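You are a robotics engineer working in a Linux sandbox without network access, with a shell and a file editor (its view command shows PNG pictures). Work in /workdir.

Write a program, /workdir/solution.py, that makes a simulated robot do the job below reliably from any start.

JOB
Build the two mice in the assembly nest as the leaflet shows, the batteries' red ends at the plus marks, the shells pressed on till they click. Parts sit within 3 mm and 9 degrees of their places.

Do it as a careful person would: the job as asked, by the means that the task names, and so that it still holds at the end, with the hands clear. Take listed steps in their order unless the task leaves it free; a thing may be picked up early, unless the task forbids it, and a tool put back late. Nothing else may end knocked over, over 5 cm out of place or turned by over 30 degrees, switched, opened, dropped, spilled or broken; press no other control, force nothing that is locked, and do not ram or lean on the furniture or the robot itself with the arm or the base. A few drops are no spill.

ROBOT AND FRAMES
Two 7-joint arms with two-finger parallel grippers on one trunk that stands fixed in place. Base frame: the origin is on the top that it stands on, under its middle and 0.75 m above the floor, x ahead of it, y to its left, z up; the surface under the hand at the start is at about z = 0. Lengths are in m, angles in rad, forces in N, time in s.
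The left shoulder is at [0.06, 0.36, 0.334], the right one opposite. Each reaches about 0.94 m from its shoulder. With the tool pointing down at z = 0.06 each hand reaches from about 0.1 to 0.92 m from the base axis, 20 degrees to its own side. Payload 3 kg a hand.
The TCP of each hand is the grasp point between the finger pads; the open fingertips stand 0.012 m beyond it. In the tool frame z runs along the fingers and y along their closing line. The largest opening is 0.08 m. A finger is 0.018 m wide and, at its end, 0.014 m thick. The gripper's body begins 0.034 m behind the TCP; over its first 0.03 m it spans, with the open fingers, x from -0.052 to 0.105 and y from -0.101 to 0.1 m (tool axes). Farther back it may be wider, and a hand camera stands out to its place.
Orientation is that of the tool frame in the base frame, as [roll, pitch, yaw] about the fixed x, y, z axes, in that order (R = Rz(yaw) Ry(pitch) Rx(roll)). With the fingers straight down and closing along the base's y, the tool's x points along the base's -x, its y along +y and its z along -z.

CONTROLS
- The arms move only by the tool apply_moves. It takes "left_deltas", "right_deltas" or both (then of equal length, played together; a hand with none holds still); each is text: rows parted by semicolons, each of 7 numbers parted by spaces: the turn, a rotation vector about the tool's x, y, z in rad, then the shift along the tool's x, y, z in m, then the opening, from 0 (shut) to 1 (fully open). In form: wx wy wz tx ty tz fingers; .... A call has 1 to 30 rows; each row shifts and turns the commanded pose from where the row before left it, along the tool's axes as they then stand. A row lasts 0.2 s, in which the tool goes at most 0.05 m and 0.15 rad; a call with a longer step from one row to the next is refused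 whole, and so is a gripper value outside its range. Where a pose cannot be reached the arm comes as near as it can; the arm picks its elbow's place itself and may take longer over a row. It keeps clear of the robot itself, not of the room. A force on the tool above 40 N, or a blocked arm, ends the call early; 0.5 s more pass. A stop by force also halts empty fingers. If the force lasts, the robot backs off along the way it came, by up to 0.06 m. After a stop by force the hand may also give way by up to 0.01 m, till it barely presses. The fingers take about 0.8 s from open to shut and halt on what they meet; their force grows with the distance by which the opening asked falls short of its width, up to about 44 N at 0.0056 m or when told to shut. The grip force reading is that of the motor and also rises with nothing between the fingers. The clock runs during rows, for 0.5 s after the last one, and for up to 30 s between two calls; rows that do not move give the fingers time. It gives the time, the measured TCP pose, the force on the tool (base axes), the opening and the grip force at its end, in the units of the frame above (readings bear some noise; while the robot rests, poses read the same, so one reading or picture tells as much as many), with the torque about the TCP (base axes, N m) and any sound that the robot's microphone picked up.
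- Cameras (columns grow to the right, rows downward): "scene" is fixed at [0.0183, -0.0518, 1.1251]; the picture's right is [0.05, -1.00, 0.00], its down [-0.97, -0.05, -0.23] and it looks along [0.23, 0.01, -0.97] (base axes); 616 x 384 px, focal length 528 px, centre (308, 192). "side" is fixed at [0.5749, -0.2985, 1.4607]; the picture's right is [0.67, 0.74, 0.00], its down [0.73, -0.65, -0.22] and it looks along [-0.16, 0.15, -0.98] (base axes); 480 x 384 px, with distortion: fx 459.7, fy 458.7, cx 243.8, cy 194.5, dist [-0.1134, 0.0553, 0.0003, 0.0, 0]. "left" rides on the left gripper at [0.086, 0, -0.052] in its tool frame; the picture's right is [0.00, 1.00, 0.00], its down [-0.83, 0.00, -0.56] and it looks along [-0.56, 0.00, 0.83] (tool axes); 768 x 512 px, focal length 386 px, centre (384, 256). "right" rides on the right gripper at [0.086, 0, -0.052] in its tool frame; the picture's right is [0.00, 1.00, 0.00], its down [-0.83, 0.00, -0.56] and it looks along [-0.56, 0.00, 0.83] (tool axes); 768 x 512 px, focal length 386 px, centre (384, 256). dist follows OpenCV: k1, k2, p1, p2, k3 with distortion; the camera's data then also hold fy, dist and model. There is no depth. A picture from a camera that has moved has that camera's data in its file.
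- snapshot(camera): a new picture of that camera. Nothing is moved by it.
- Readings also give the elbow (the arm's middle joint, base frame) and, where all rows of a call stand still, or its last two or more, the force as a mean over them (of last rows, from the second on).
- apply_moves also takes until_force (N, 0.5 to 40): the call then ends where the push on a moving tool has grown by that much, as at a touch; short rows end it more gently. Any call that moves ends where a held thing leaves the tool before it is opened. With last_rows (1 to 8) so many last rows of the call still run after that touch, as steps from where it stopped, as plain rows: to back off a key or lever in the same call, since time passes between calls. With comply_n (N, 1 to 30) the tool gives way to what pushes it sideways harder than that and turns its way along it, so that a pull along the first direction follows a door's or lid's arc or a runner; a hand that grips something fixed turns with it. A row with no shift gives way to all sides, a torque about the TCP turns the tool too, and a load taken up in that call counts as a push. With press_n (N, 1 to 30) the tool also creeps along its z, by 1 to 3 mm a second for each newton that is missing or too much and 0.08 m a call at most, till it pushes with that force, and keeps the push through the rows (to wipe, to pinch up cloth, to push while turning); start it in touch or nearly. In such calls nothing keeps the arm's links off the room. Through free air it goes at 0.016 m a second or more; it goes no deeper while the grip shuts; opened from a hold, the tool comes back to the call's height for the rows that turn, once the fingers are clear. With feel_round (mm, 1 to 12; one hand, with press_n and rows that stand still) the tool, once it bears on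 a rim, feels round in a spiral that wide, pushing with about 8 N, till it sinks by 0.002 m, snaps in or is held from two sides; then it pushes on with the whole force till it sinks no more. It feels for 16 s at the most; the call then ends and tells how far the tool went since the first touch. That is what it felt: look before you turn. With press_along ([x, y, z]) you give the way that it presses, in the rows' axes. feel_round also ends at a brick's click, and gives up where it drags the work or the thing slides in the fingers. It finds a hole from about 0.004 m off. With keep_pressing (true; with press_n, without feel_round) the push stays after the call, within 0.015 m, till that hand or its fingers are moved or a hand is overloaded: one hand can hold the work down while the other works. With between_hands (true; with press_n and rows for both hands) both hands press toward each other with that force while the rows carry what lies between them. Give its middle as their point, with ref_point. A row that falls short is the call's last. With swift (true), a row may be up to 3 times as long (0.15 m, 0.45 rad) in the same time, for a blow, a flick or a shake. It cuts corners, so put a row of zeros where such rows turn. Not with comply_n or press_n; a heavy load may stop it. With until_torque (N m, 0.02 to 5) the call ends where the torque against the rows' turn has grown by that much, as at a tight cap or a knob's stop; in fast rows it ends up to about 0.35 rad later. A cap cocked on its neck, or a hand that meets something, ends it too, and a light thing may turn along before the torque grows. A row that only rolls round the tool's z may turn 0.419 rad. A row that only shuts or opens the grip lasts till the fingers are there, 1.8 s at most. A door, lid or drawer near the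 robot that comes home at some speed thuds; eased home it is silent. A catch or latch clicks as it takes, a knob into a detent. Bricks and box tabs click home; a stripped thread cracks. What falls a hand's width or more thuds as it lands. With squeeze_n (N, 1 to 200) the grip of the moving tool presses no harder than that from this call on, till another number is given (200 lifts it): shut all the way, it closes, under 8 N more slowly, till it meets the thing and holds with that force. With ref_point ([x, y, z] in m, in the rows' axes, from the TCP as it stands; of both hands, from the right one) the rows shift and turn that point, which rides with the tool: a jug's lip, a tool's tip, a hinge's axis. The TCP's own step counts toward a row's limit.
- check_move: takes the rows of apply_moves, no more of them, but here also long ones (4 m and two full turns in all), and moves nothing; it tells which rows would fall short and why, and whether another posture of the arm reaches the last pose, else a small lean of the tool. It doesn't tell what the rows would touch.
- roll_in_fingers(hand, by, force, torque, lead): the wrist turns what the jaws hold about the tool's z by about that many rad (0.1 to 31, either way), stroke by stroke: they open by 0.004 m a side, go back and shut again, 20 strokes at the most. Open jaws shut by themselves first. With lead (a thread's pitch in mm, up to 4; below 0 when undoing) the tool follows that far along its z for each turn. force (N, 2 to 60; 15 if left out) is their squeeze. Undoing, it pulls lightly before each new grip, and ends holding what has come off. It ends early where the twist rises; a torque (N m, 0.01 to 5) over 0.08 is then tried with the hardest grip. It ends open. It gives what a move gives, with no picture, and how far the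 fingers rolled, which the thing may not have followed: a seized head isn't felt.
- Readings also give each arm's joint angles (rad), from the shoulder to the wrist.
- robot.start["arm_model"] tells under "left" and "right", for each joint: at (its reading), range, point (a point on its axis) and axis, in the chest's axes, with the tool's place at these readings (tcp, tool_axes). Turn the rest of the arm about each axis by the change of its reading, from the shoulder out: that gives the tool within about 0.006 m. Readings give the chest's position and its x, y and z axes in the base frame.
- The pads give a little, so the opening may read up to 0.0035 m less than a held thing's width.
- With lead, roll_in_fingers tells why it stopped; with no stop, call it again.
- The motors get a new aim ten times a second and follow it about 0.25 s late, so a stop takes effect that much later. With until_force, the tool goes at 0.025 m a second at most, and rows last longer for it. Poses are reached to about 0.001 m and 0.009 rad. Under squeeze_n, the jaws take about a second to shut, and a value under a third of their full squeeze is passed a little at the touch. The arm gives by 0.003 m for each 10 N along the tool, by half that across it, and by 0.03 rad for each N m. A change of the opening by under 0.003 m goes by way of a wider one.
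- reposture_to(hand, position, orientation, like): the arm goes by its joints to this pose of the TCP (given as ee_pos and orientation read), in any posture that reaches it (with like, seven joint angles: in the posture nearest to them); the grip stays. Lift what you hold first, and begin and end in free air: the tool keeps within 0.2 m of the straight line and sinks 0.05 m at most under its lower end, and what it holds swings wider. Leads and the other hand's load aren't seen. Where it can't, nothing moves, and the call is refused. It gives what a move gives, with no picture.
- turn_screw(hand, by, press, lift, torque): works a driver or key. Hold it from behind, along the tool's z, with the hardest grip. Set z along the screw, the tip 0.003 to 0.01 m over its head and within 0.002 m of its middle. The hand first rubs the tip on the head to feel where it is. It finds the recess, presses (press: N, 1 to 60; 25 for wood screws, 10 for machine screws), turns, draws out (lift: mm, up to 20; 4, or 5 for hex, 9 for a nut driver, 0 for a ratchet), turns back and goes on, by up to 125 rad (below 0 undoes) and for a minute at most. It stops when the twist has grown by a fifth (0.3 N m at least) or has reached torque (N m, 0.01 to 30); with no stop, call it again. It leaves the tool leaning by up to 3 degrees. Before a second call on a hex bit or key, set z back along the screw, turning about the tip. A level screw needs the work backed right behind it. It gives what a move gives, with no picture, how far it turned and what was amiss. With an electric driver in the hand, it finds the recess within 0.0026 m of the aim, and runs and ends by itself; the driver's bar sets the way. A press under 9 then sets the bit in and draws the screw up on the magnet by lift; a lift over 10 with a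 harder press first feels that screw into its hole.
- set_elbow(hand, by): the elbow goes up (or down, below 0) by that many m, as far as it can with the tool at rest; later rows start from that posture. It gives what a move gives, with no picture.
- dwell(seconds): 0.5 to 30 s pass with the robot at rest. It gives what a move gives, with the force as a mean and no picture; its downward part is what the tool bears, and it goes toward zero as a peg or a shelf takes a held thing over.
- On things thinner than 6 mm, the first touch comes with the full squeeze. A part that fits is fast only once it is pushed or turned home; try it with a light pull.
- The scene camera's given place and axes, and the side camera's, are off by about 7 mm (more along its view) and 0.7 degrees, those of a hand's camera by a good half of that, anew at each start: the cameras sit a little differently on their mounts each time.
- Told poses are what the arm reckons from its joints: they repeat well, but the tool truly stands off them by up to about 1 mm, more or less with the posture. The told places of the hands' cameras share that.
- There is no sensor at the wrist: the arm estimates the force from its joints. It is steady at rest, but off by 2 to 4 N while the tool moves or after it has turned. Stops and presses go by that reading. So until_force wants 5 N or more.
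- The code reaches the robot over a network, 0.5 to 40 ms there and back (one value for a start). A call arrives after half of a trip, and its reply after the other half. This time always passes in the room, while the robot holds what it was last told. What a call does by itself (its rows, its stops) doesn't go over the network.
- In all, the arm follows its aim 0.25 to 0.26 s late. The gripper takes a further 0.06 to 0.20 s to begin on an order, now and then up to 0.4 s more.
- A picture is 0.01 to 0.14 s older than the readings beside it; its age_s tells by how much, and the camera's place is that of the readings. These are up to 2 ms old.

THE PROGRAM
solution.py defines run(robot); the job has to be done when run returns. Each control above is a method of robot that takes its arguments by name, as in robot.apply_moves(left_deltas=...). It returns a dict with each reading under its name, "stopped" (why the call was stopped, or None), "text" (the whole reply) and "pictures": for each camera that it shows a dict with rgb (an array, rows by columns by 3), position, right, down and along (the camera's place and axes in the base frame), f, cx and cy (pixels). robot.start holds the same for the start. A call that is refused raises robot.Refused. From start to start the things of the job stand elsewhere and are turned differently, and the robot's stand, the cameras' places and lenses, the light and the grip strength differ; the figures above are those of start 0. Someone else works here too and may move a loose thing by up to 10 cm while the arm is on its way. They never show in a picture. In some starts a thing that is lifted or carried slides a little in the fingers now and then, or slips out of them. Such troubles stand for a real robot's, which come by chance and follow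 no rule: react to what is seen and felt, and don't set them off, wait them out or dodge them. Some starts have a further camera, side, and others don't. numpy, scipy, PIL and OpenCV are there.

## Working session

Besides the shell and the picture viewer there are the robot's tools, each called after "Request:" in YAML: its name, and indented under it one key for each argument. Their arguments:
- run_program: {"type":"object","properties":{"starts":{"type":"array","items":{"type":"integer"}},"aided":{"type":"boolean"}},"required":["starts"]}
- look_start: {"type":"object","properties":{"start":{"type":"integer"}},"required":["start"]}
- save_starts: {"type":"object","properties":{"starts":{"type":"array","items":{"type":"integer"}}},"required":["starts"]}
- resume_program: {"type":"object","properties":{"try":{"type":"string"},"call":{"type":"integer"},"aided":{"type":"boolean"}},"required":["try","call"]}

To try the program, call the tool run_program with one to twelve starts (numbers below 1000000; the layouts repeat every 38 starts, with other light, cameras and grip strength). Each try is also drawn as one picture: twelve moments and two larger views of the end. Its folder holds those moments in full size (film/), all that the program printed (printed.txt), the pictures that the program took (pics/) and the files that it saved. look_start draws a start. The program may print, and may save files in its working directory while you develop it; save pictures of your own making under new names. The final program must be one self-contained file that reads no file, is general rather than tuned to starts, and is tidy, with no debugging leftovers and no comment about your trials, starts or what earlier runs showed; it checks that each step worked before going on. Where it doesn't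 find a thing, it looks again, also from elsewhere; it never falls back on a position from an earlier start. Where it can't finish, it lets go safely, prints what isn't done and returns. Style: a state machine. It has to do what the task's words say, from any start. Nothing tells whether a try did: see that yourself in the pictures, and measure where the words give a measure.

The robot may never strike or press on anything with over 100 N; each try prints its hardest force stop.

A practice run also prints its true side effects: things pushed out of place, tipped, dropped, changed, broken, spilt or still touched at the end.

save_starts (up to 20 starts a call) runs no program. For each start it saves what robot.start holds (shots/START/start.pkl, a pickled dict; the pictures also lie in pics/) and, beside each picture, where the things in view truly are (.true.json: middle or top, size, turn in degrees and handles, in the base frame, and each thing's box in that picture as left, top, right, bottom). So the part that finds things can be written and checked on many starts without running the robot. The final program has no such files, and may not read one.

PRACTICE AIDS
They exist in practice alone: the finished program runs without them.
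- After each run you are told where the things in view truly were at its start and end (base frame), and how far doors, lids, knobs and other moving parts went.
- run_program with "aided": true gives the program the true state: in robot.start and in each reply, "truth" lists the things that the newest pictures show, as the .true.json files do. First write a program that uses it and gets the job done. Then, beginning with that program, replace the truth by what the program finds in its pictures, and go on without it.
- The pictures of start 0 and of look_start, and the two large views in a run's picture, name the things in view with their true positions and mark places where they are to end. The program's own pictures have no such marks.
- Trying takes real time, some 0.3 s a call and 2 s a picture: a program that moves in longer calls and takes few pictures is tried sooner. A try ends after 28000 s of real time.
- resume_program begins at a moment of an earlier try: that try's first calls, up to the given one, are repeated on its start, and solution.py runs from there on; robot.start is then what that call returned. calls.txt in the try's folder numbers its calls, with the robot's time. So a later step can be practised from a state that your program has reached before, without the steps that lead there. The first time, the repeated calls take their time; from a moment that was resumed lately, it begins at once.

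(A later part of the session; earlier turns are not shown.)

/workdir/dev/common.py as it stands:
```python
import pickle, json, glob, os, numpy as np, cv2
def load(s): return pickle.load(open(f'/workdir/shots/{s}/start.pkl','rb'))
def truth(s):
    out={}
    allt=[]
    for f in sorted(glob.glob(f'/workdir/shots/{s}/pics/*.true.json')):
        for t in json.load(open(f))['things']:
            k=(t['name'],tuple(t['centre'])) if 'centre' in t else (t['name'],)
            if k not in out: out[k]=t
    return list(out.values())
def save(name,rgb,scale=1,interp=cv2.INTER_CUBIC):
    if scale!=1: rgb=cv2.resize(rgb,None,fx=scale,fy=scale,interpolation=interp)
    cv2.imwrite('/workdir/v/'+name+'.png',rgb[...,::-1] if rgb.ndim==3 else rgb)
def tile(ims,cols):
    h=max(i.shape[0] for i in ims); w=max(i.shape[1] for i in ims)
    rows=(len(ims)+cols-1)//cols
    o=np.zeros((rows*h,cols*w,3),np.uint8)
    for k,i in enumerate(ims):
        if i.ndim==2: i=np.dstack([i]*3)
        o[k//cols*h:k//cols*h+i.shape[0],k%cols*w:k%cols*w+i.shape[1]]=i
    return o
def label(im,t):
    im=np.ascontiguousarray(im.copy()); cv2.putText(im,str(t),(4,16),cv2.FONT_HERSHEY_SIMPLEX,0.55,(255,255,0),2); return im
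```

View /workdir/v/s0.png

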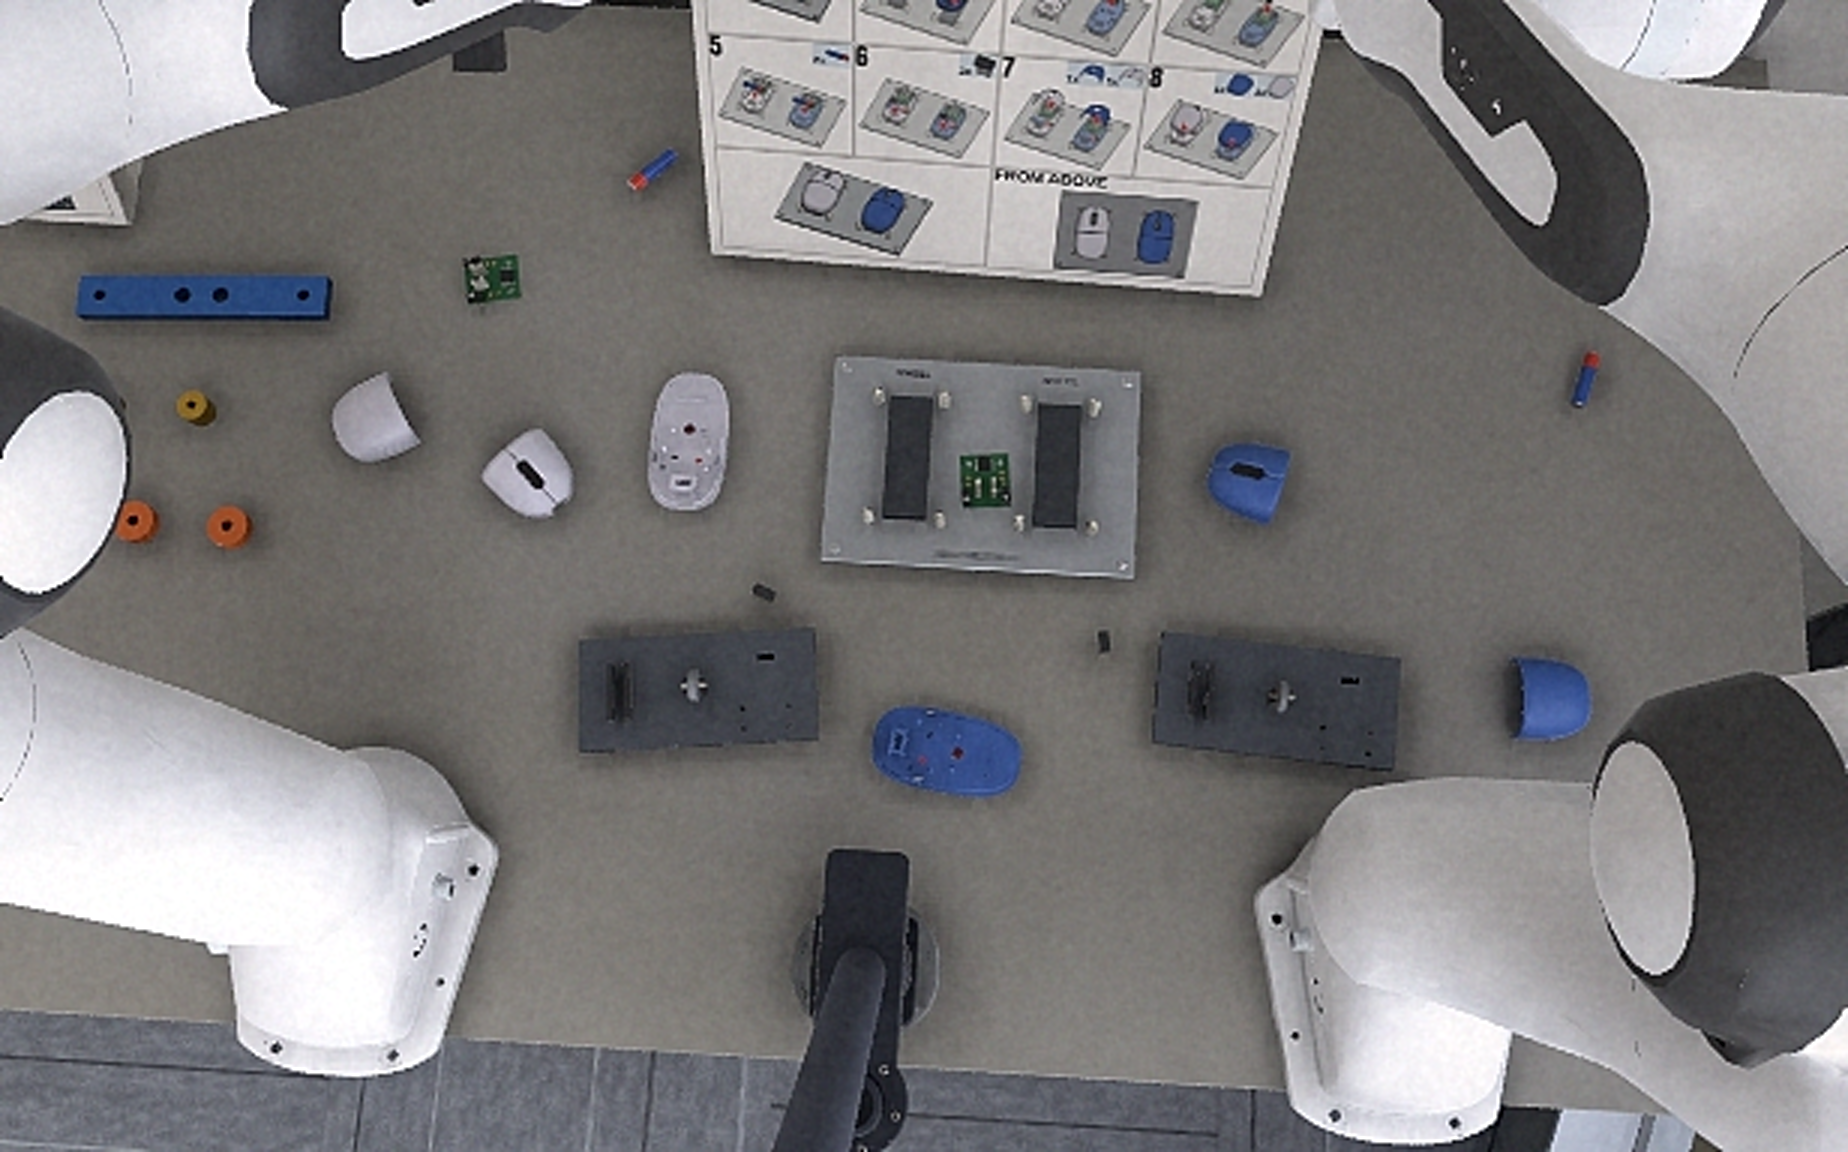

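View /workdir/v/scenes0.png

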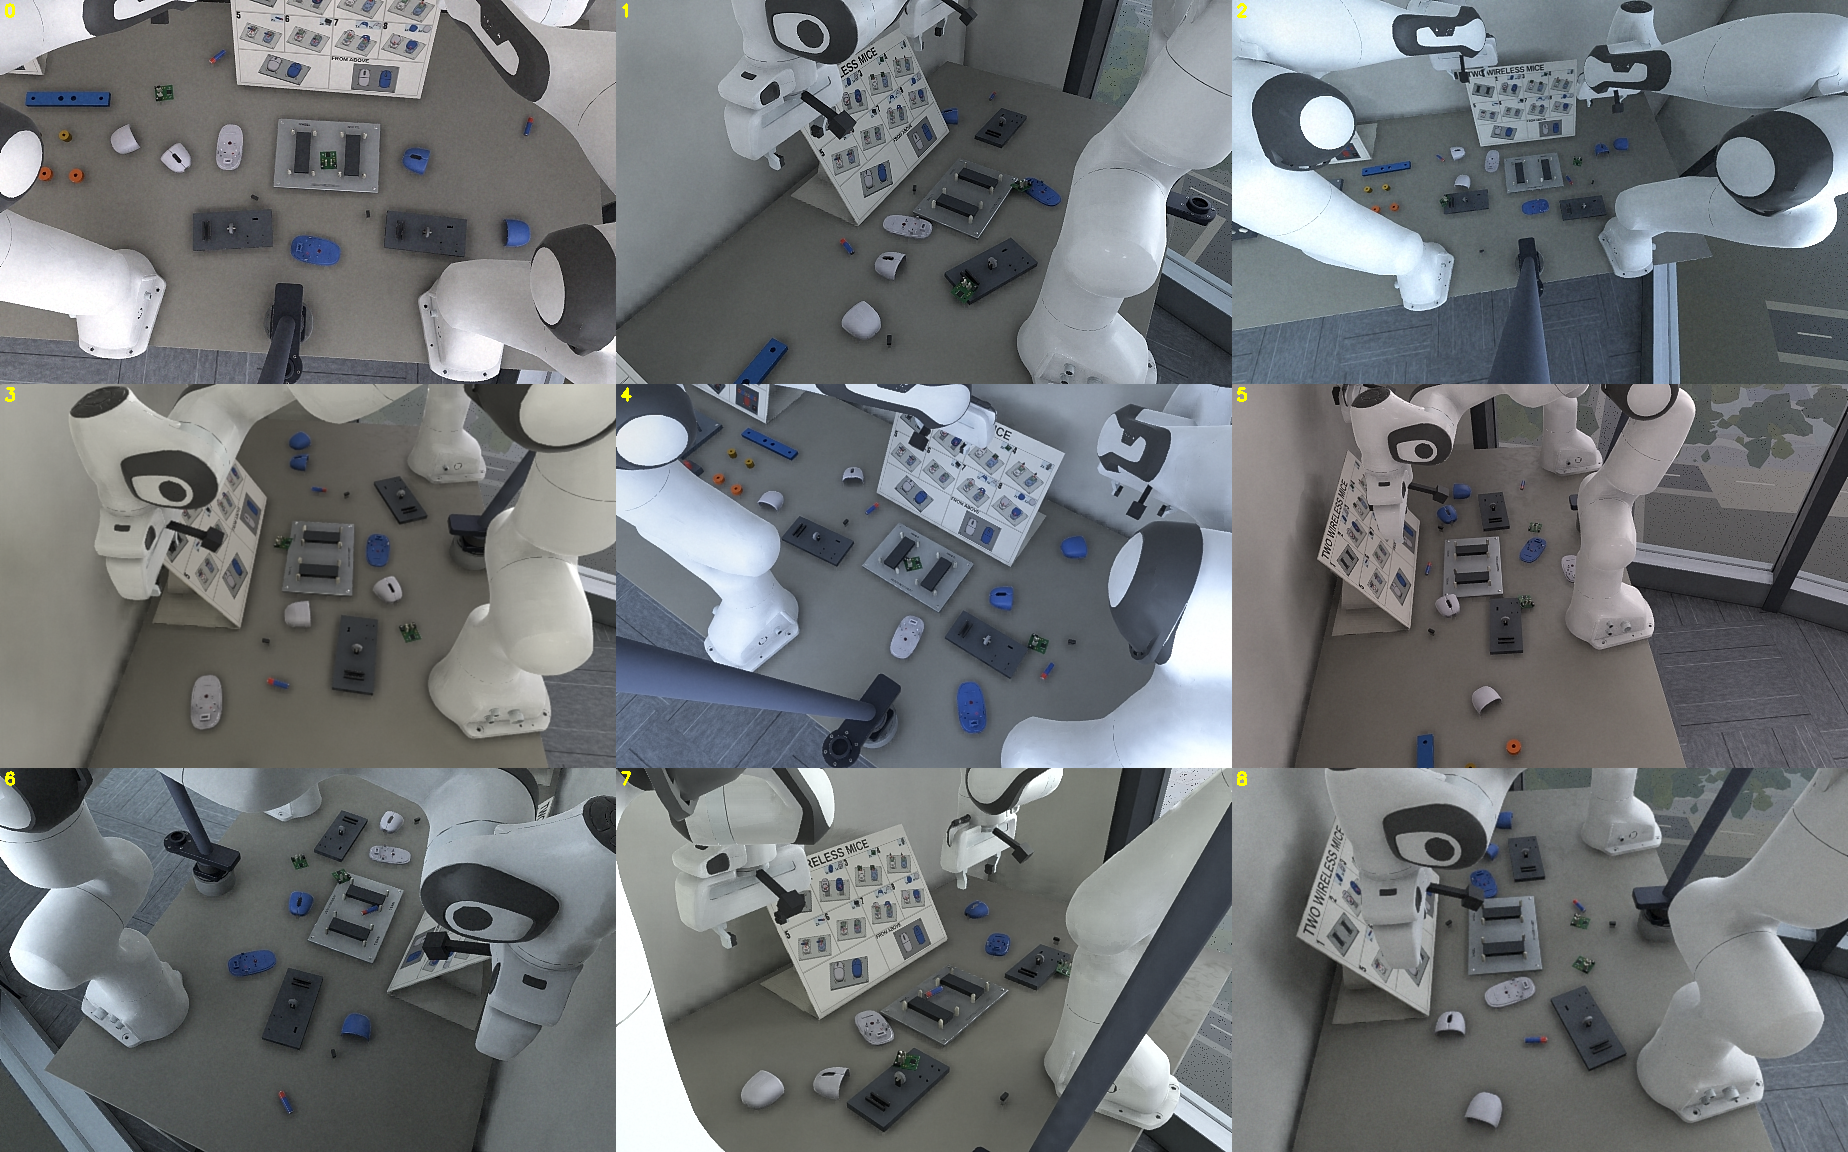

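```bash
cd /workdir/dev; python3 -c "
from common import *
import itertools
short={'white mouse base':'wB','blue mouse base':'bB','circuit board':'pcb','scroll wheel':'wh','red-tipped battery':'bat','small receiver':'rx','white button shell':'wS','blue button shell':'bS','white battery cover':'wC','blue battery cover':'bC','leaflet':'LF','parts holder':'H','guide bridge':'GB'}
by={}
for s in range(38):
    for t in truth(s): by.setdefault(short[t['name']],[]).append((s,t))
for k,v in by.items():
    c=np.array([t['centre'] for s,t in v]); 
    print(k,len(v),'min',c.min(0),'max',c.max(0),'yaw',min(t['yaw'] for s,t in v),max(t['yaw'] for s,t in v))
    print('   odd:',[(s,t['foot_top_z'],t['tilt']) for s,t in v if (t['foot_top_z'][0]>0.002 or t['tilt']>2) and k!='wh'])
print([(t['foot_top_z'],t['tilt']) for s,t in by['wh']][:10], set(t['tilt'] for s,t in by['wh']))
print([(s,t['centre'][:2],t['yaw']) for s,t in by['LF']])
print(set(k for v in by.values() for s,t in v for k in t))
im=np.full((900,1700,3),255,np.uint8)
col={'wB':(150,150,150),'bB':(0,0,255),'pcb':(0,160,0),'wh':(0,0,0),'bat':(255,0,0),'rx':(255,0,255),'wS':(200,150,0),'bS':(0,150,200),'wC':(200,100,0),'bC':(0,100,200),'LF':(0,0,0),'H':(90,90,90),'GB':(0,0,0)}
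P=lambda x,y:(int(850-y*1000),int(780-x*1000))
for x in np.arange(-.1,.81,.1): cv2.line(im,P(x,-.8),P(x,.8),(220,220,220)); cv2.putText(im,'%.1f'%x,P(x,.84),0,.4,(0,0,0))
for y in np.arange(-.8,.81,.1): cv2.line(im,P(-.1,y),P(.8,y),(220,220,220)); cv2.putText(im,'%.1f'%y,P(-.1,y),0,.4,(0,0,0))
for y in (-.36,.36): cv2.circle(im,P(.06,y),90,(0,0,0))
for k,v in by.items():
    for s,t in v:
        p=P(*t['centre'][:2]); cv2.circle(im,p,3,col[k],-1); cv2.putText(im,k+str(s),(p[0]+3,p[1]),0,.35,col[k])
save('map',im)
"
```

```text
wB 38 min [ 0.086 -0.282  0.008] max [0.582 0.554 0.008] yaw -174.0 180.0
   odd: []
pcb 76 min [ 0.086 -0.628  0.009] max [0.508 0.591 0.029] yaw -176.0 169.0
   odd: [(0, [0.008, 0.025], 0), (1, [0.007, 0.038], 18), (1, [0.008, 0.034], 14), (2, [0.006, 0.038], 18), (3, [0.0, 0.027], 12), (4, [0.008, 0.025], 0), (5, [0.0, 0.031], 19), (6, [0.008, 0.025], 0), (7, [0.012, 0.029], 0), (7, [0.0, 0.031], 19), (11, [0.008, 0.049], 29), (12, [0.0, 0.03], 24), (12, [0.0, 0.033], 18), (15, [0.008, 0.025], 0), (17, [0.008, 0.025], 0), (20, [0.0, 0.023], 10), (21, [0.0, 0.026], 10), (22, [0.0, 0.027], 12), (24, [0.0, 0.026], 11), (24, [0.0, 0.025], 13), (25, [0.008, 0.025], 0), (25, [0.0, 0.027], 10), (26, [0.0, 0.031], 17), (27, [0.008, 0.025], 0), (29, [0.008, 0.025], 0), (30, [0.0, 0.029], 18), (31, [0.0, 0.027], 13), (32, [0.008, 0.03], 6), (35, [0.02, 0.037], 0), (37, [0.008, 0.04], 28)]
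wh 69 min [ 0.148 -0.604  0.026] max [0.408 0.395 0.026] yaw -124.0 -63.0
   odd: []
bat 76 min [ 0.015 -0.795  0.005] max [0.616 0.529 0.017] yaw -158.0 178.0
   odd: [(6, [0.008, 0.018], 0), (7, [0.008, 0.018], 0), (12, [0.008, 0.018], 0), (13, [0.008, 0.018], 0), (14, [0.008, 0.018], 0), (17, [0.008, 0.018], 0), (18, [0.008, 0.018], 0), (26, [0.008, 0.018], 0), (26, [0.0, 0.019], 12), (27, [0.008, 0.018], 0), (27, [-0.002, 0.013], 129), (28, [0.008, 0.018], 0), (29, [0.012, 0.022], 0), (31, [0.008, 0.018], 0), (32, [-0.002, 0.012], 120), (33, [0.008, 0.018], 0)]
rx 64 min [ 0.046 -0.732  0.004] max [0.603 0.501 0.009] yaw -175.0 179.0
   odd: [(9, [0.0, 0.008], 90), (34, [0.0, 0.008], 90)]
bB 38 min [ 0.12  -0.711  0.008] max [0.535 0.183 0.008] yaw -167.0 178.0
   odd: []
wS 38 min [ 0.138 -0.046  0.015] max [0.596 0.456 0.015] yaw -172.0 176.0
   odd: []
wC 38 min [0.104 0.006 0.015] max [0.605 0.583 0.015] yaw -179.0 171.0
   odd: []
bS 38 min [ 0.12  -0.738  0.015] max [0.631 0.007 0.015] yaw -178.0 178.0
   odd: []
bC 38 min [ 0.057 -0.754  0.015] max [ 0.622 -0.024  0.015] yaw -177.0 173.0
   odd: []
LF 38 min [ 0.542 -0.364  0.133] max [0.619 0.16  0.133] yaw -95.0 -84.0
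   odd: []
GB 3 min [0.465 0.54  0.006] max [0.465 0.54  0.006] yaw -87.0 -87.0
   odd: []
H 37 min [ 0.172 -0.604  0.014] max [0.408 0.385 0.014] yaw -118.0 -63.0
   odd: []
[([0.014, 0.038], 9), ([0.014, 0.038], 9), ([0.014, 0.038], 9), ([0.014, 0.038], 9), ([0.014, 0.038], 9), ([0.014, 0.038], 9), ([0.014, 0.038], 9), ([0.014, 0.038], 9), ([0.014, 0.038], 9), ([0.014, 0.038], 9)] {9}
[(0, [0.613, -0.057], -92.0), (1, [0.619, 0.09], -90.0), (2, [0.619, -0.06], -90.0), (3, [0.619, 0.05], -89.0), (4, [0.587, 0.155], -91.0), (5, [0.619, 0.14], -90.0), (6, [0.604, 0.073], -93.0), (7, [0.616, -0.364], -91.0), (8, [0.619, -0.01], -90.0), (9, [0.608, -0.001], -90.0), (10, [0.617, 0.038], -92.0), (11, [0.612, -0.115], -91.0), (12, [0.6, -0.023], -84.0), (13, [0.619, -0.06], -90.0), (14, [0.614, 0.107], -90.0), (15, [0.619, -0.01], -90.0), (16, [0.6, 0.054], -84.0), (17, [0.605, -0.026], -89.0), (18, [0.592, 0.019], -89.0), (19, [0.619, 0.04], -90.0), (20, [0.595, -0.222], -91.0), (21, [0.619, 0.09], -90.0), (22, [0.542, 0.16], -89.0), (23, [0.619, 0.04], -90.0), (24, [0.56, 0.083], -89.0), (25, [0.591, -0.031], -91.0), (26, [0.614, 0.032], -90.0), (27, [0.586, 0.032], -91.0), (28, [0.619, -0.26], -90.0), (29, [0.614, -0.1], -91.0), (30, [0.552, -0.006], -88.0), (31, [0.612, -0.079], -92.0), (32, [0.602, -0.024], -95.0), (33, [0.586, 0.136], -86.0), (34, [0.609, -0.209], -87.0), (35, [0.619, -0.01], -90.0), (36, [0.613, -0.036], -88.0), (37, [0.611, -0.043], -88.0)]
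{'box', 'tilt', 'name', 'foot_top_z', 'yaw', 'centre', 'size'}
```

View /workdir/v/map.png

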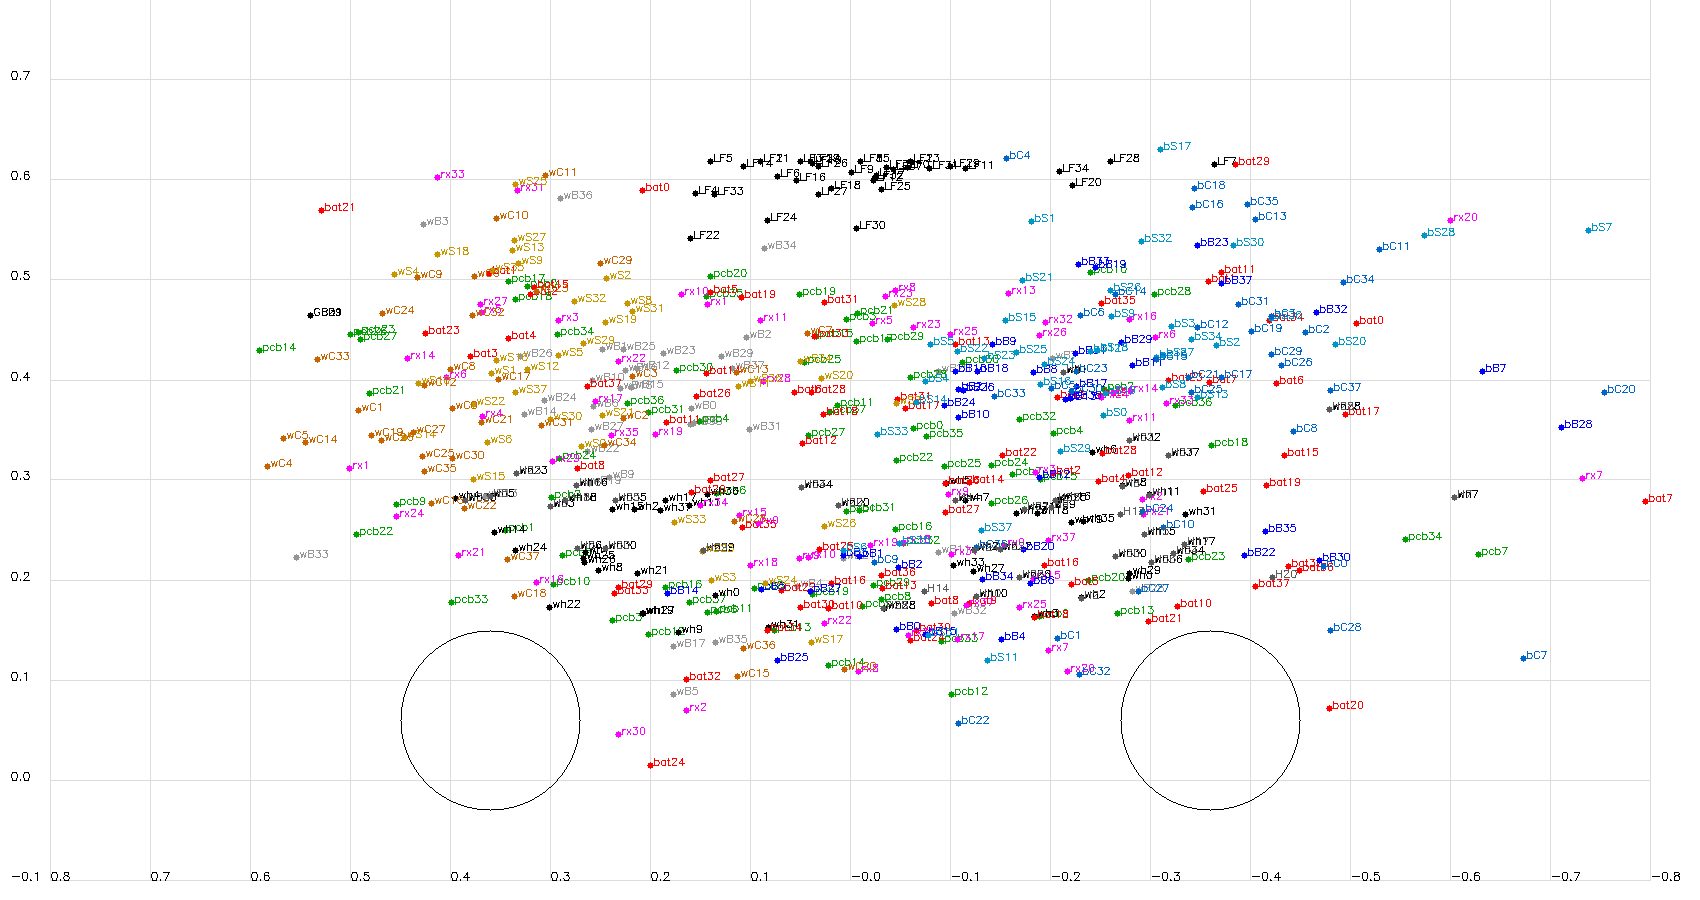

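View /workdir/v/scenes9.png

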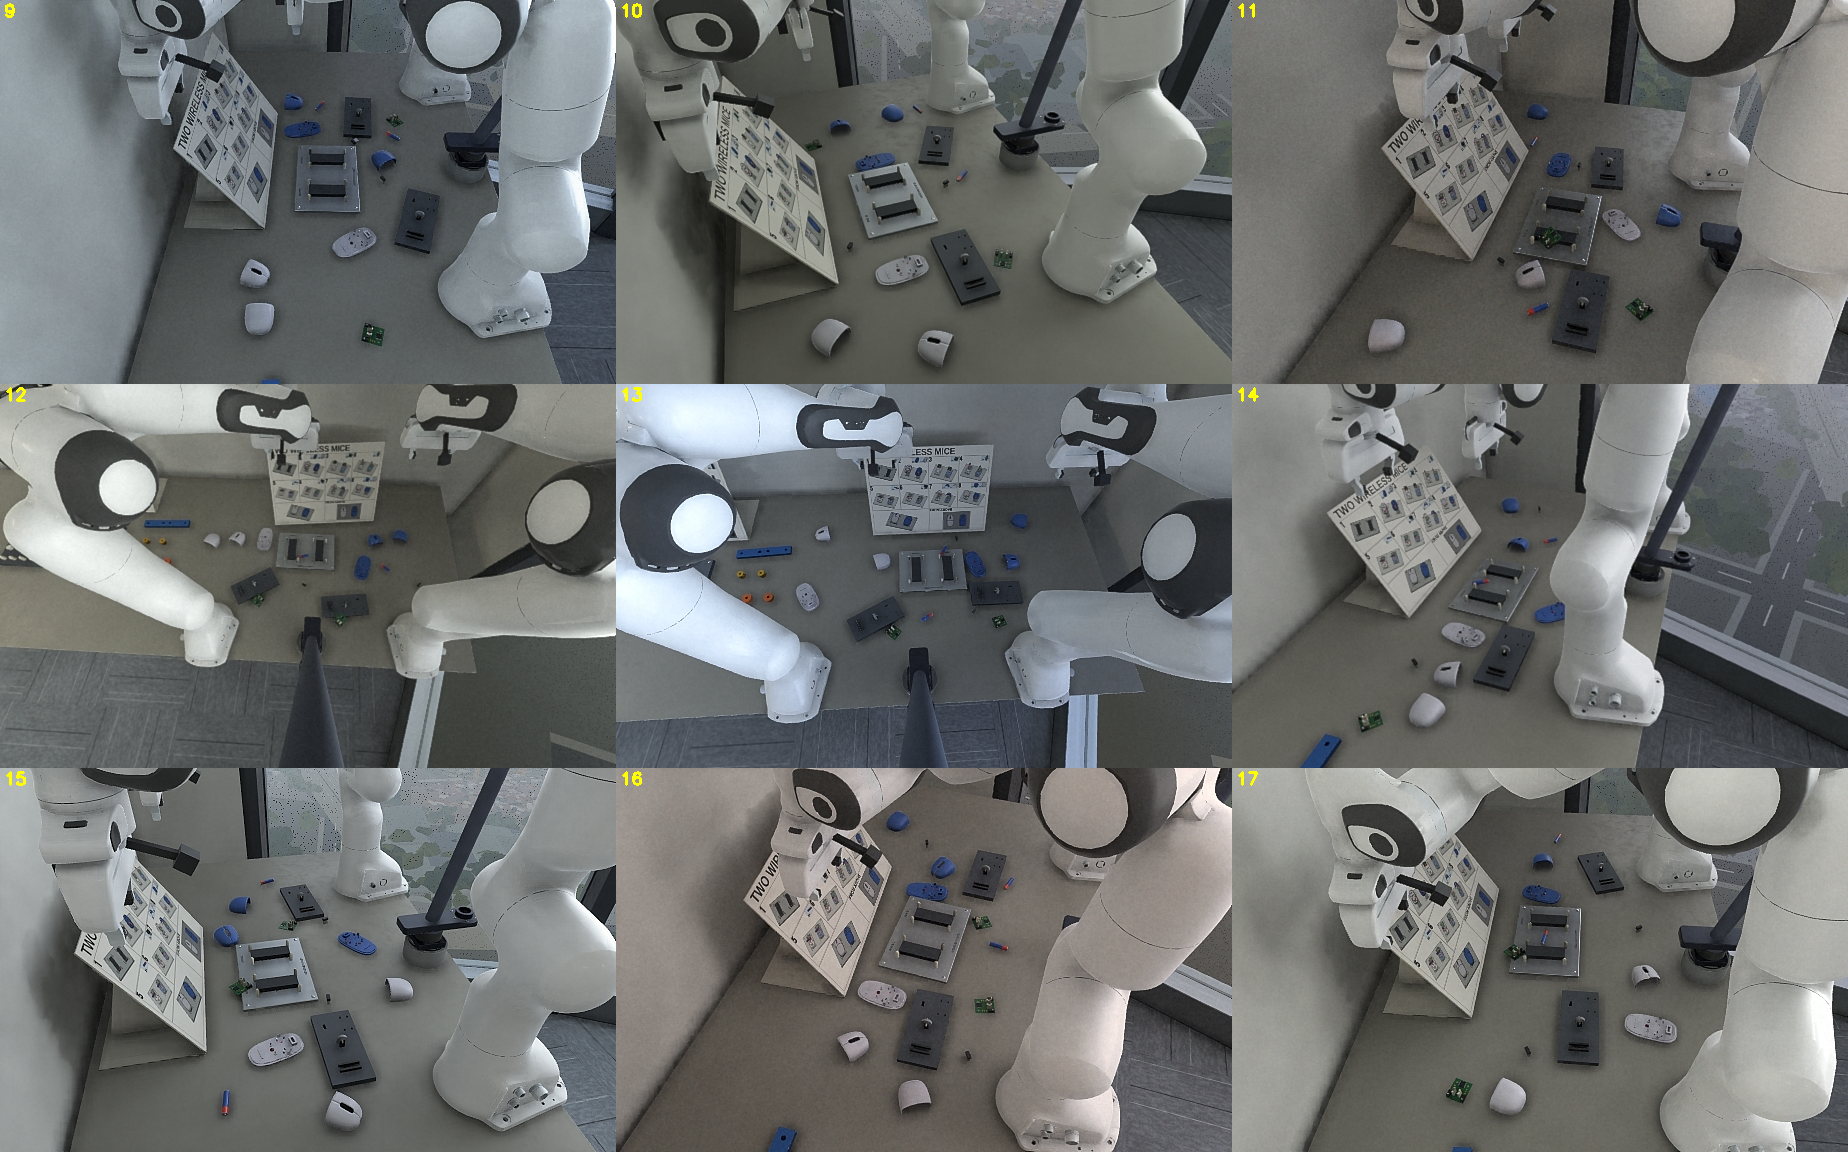

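View /workdir/v/scenes27.png

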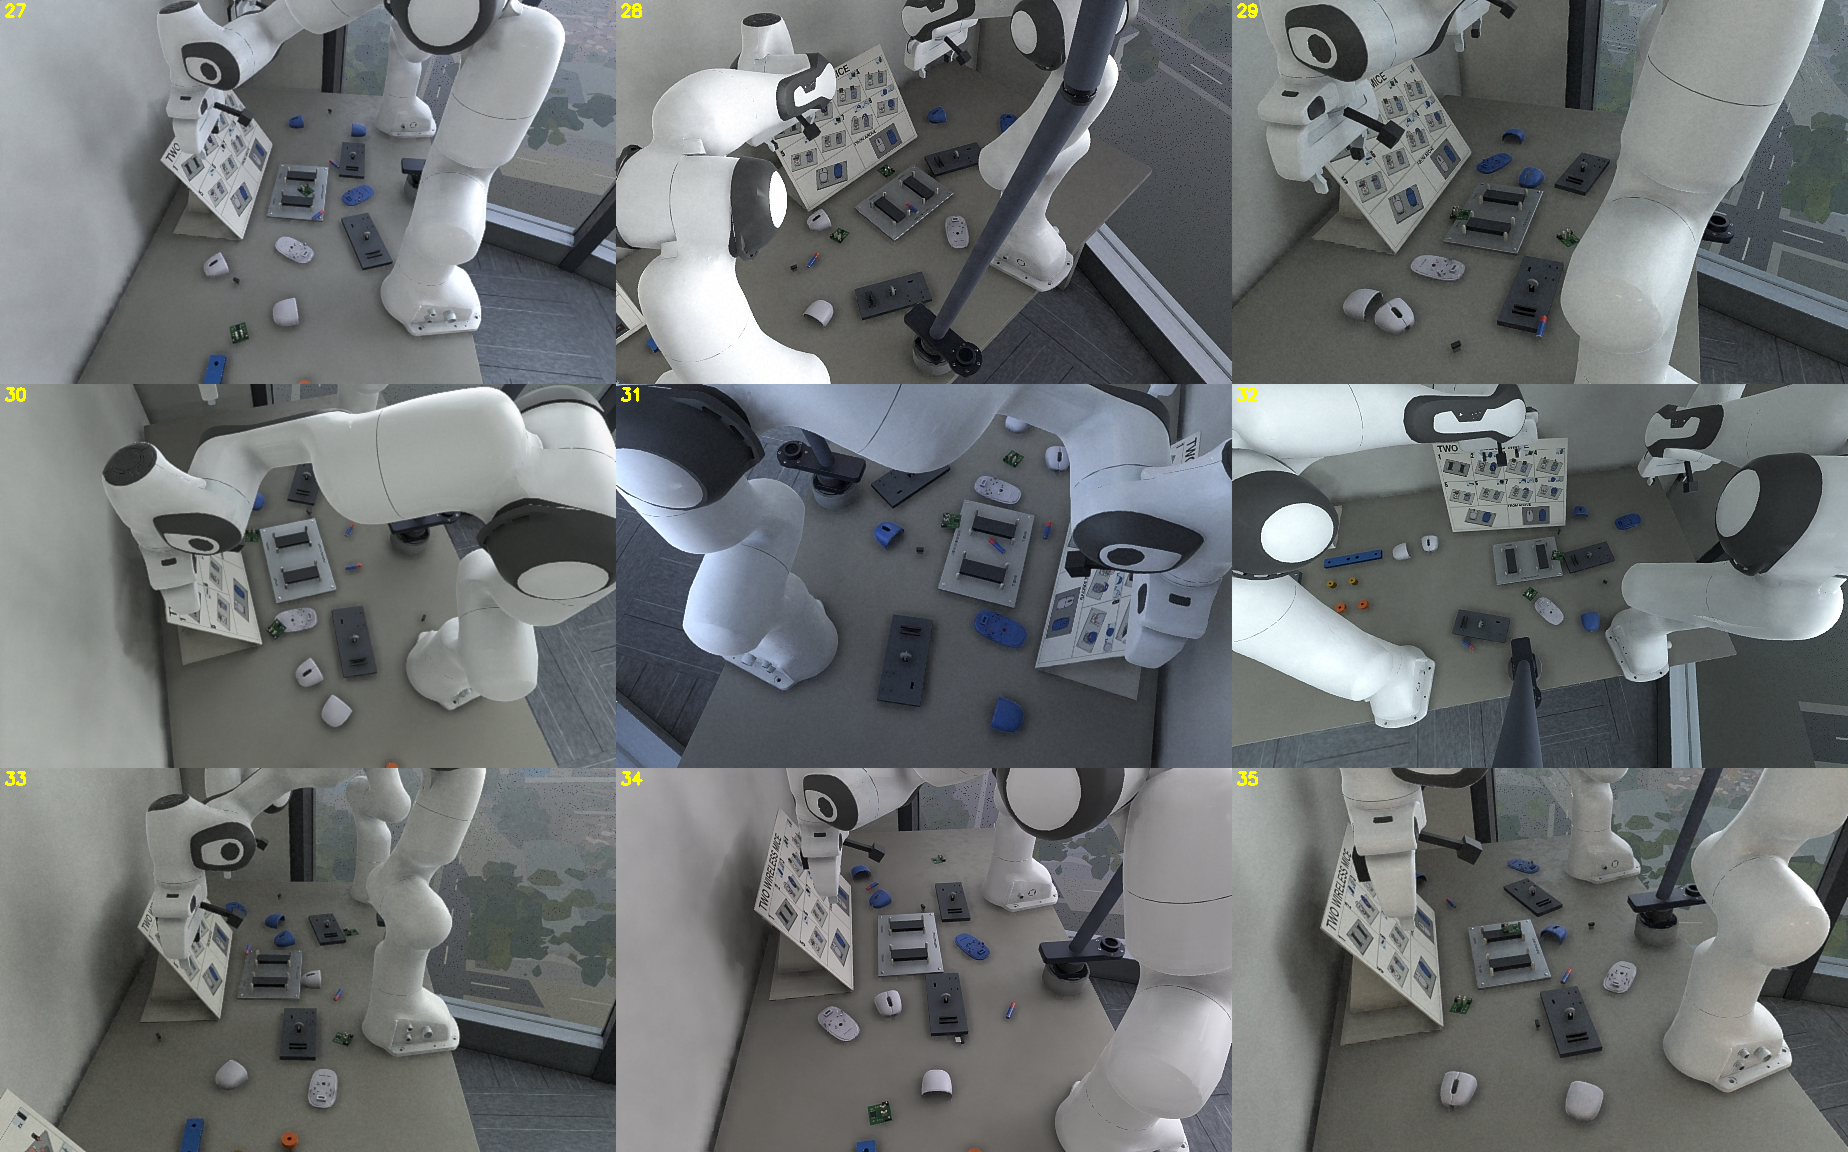

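```bash
cd /workdir
cat > solution.py <<'E'
import numpy as np, os, sys, time, pickle
from scipy.spatial.transform import Rotation as Rot
def pose(r,h): return np.array(r[h+'_ee_pos']), Rot.from_euler('xyz',r[h+'_orientation']).as_matrix()
def rows_to(p0,R0,p1,R1,g,v=0.045,w=0.14):
    rv=Rot.from_matrix(R0.T@R1).as_rotvec()
    n=int(max(1,np.ceil(np.linalg.norm(p1-p0)/v),np.ceil(np.linalg.norm(rv)/w)))
    out=[];R=R0
    for i in range(n):
        out.append(list(rv/n)+list(R.T@(p1-p0)/n)+[g]); R=R@Rot.from_rotvec(rv/n).as_matrix()
    return out
def txt(rows): return '; '.join(' '.join('%.6f'%x for x in r) for r in rows)
DOWN=np.diag([-1.,1,-1])
def ori(yaw,pitch=0): return Rot.from_euler('z',yaw,degrees=True).as_matrix()@Rot.from_euler('y',pitch,degrees=True).as_matrix()@DOWN
def run(robot):
    print(os.getcwd(), [a for a in dir(robot) if not a.startswith('_')])
    st={'r':robot.start}
    def go(h,p,R,g=1):
        p0,R0=pose(st['r'],h); rows=rows_to(p0,R0,np.array(p),R,g)
        for k in range(0,len(rows),30):
            t=time.time()
            st['r']=robot.apply_moves(**{h+'_deltas':txt(rows[k:k+30])})
        p1,R1=pose(st['r'],h)
        print('go',h,p,'err',np.round((p1-p)*1000,1),np.round(Rot.from_matrix(R1@R.T).as_rotvec(),4),st['r']['stopped'],list(st['r']['pictures']),round(time.time()-t,2),st['r'][h+'_joint angles'])
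    def snap(h):
        t=time.time(); r=robot.snapshot(camera=h); print('snap',round(time.time()-t,2)); return r
    go('left',[.45,.25,.35],ori(0))
    print(st['r']['text'])
    go('right',[.45,-.32,.35],ori(0))
    go('right',[.47,-.06,.28],ori(0,-25)); r=snap('right'); print(r['text'])
    go('right',[.5,-.16,.24],ori(0,-25)); snap('right')
    go('right',[.5,.04,.24],ori(0,-25)); snap('right')
    go('right',[.40,-.06,.16],ori(0,0)); snap('right')
    go('right',[.32,-.06,.14],ori(0,30)); snap('right')
    go('right',[.33,-.063,.06],ori(0,0)); snap('right')
    go('right',[.33,-.063,.10],ori(0,0))
    go('right',[.30,-.278,.10],ori(0,0))
    go('right',[.21,-.278,.06],ori(0,0)); snap('right')
    go('right',[.35,-.25,.15],ori(0,0))
    go('right',[.35,-.25,.06],ori(0,0)); snap('right')
    go('right',[.35,-.3,.3],ori(0,0))
    go('left',[.35,.16,.08],ori(0,30)); snap('left')
    go('left',[.36,.16,.04],ori(0,0)); snap('left')
    go('left',[.36,.16,.08],ori(0,0))
    go('left',[.48,.323,.08],ori(0,0))
    go('left',[.48,.323,.04],ori(0,0)); snap('left')
    print(robot.check_move(left_deltas='0 0 0 0 0 -0.2 1; 0 0 2.5 0 0 0 1; 0 0 1 0 0 0 1'))
E
```

```text
(no output)
```

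Request:
run_program:
  starts: [0]
  aided: true

```text
start 0: the program ran to its end; ended at 26 s after 31 calls; force stops 0; side effects: none; picture: runs/003_start0/film.png
truly, at the start (base frame, m): white mouse base middle [0.372, 0.159, 0.008], turned -90.0 degrees; circuit board middle [0.494, 0.323, 0.009], turned 12.0 degrees; scroll wheel middle [0.185, 0.135, 0.026], turned -83.0 degrees; red-tipped battery middle [0.59, 0.208, 0.005], turned 135.0 degrees; small receiver middle [0.257, 0.092, 0.009], turned 69.0 degrees; blue mouse base middle [0.151, -0.046, 0.008], turned 172.0 degrees; circuit board middle [0.352, -0.063, 0.017], turned 95.0 degrees; scroll wheel middle [0.202, -0.278, 0.026], turned -93.0 degrees; red-tipped battery middle [0.457, -0.506, 0.005], turned -18.0 degrees; small receiver middle [0.235, -0.154, 0.009], turned -171.0 degrees; white button shell middle [0.334, 0.269, 0.015], turned 136.0 degrees; white battery cover middle [0.372, 0.398, 0.015], turned -150.0 degrees; blue button shell middle [0.365, -0.253, 0.015], turned -14.0 degrees; blue battery cover middle [0.214, -0.473, 0.015], turned 1.0 degrees; leaflet middle [0.613, -0.057, 0.133], turned -92.0 degrees; guide bridge middle [0.465, 0.54, 0.006], turned -87.0 degrees
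truly, at the end (base frame, m): white mouse base middle [0.372, 0.159, 0.008], turned -90.0 degrees; circuit board middle [0.494, 0.323, 0.009], turned 12.0 degrees; scroll wheel middle [0.185, 0.135, 0.026], turned -83.0 degrees; red-tipped battery middle [0.59, 0.208, 0.005], turned 135.0 degrees; small receiver middle [0.257, 0.092, 0.009], turned 69.0 degrees; blue mouse base middle [0.151, -0.046, 0.008], turned 172.0 degrees; circuit board middle [0.352, -0.063, 0.017], turned 95.0 degrees; red-tipped battery middle [0.457, -0.506, 0.005], turned -18.0 degrees; white button shell middle [0.334, 0.269, 0.015], turned 136.0 degrees; white battery cover middle [0.372, 0.398, 0.015], turned -150.0 degrees; blue button shell middle [0.365, -0.253, 0.015], turned -14.0 degrees; blue battery cover middle [0.214, -0.473, 0.015], turned 1.0 degrees; guide bridge middle [0.465, 0.54, 0.006], turned -87.0 degrees; ring weight middle [0.375, 0.53, 0.009], turned 90.0 degrees; thumb nut middle [0.285, 0.49, 0.008], turned 90.0 degrees; ring weight middle [0.375, 0.6, 0.009], turned 90.0 degrees
 [0.157, 0.321, -0.052, 2.623, 0.082, 0.199, 0.024]
snap 1.06
{'stopped': None, 'text': 'every row is in reach', 'every row is in reach': '', 'truth': [{'name': 'white mouse base', 'centre': [0.372, 0.159, 0.008], 'size': [0.057, 0.106, 0.016], 'yaw': -90.0, 'tilt': 0, 'foot_top_z': [0.0, 0.017]}, {'name': 'circuit board', 'centre': [0.494, 0.323, 0.009], 'size': [0.036, 0.041, 0.017], 'yaw': 12.0, 'tilt': 0, 'foot_top_z': [0.0, 0.017]}, {'name': 'scroll wheel', 'centre': [0.185, 0.135, 0.026], 'size': [0.017, 0.021, 0.021], 'yaw': -83.0, 'tilt': 9, 'foot_top_z': [0.014, 0.038]}, {'name': 'red-tipped battery', 'centre': [0.59, 0.208, 0.005], 'size': [0.044, 0.01, 0.01], 'yaw': 135.0,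 'tilt': 0, 'foot_top_z': [0.0, 0.01]}, {'name': 'small receiver', 'centre': [0.257, 0.092, 0.009], 'size': [0.016, 0.008, 0.018], 'yaw': 69.0, 'tilt': 0, 'foot_top_z': [0.0, 0.019]}, {'name': 'blue mouse base', 'centre': [0.151, -0.046, 0.008], 'size': [0.057, 0.106, 0.016], 'yaw': 172.0, 'tilt': 0, 'foot_top_z': [0.0, 0.017]}, {'name': 'circuit board', 'centre': [0.352, -0.063, 0.017], 'size': [0.036, 0.041, 0.017], 'yaw': 95.0, 'tilt': 0, 'foot_top_z': [0.008, 0.025]}, {'name': 'scroll wheel', 'centre': [0.202, -0.278, 0.026], 'size': [0.017, 0.021, 0.021], 'yaw': -93.0, 'tilt': 9, 'foot_top_z': [0.014, 0.038]}, {'name': 'red-tipped battery', 'centre': [0.457, -0.506, 0.005], 'size': [0.044, 0.01, 0.01], 'yaw': -18.0, 'tilt': 0, 'foot_top_z': [0.0, 0.01]}, {'name': 'small receiver', 'centre': [0.235, -0.154, 0.009], 'size': [0.016, 0.008, 0.018], 'yaw': -171.0, 'tilt': 0, 'foot_top_z': [0.0, 0.019]}, {'name': 'white button shell', 'centre': [0.334, 0.269, 0.015], 'size': [0.057, 0.051, 0.03], 'yaw': 136.0, 'tilt': 0, 'foot_top_z': [0.0, 0.03]}, {'name': 'white battery cover', 'centre': [0.372, 0.398, 0.015], 'size': [0.057, 0.054, 0.031], 'yaw': -150.0, 'tilt': 0, 'foot_top_z': [0.0, 0.031]}, {'name': 'blue button shell', 'centre': [0.365, -0.253, 0.015], 'size': [0.057, 0.051, 0.03], 'yaw': -14.0, 'tilt': 0, 'foot_top_z': [0.0, 0.03]}, {'name': 'blue battery cover', 'centre': [0.214, -0.473, 0.015], 'size': [0.057, 0.054, 0.031], 'yaw': 1.0, 'tilt': 0, 'foot_top_z': [0.0, 0.031]}, {'name': 'guide bridge', 'centre': [0.465, 0.54, 0.006], 'size': [0.19, 0.032, 0.012], 'yaw': -87.0, 'tilt': 0, 'foot_top_z': [0.0, 0.012]}, {'name': 'ring weight', 'centre': [0.375, 0.53, 0.009], 'size': [0.022, 0.022, 0.018], 'yaw': 90.0, 'tilt': 0, 'foot_top_z': [0.0, 0.018]}], 'pictures':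 {}}
```

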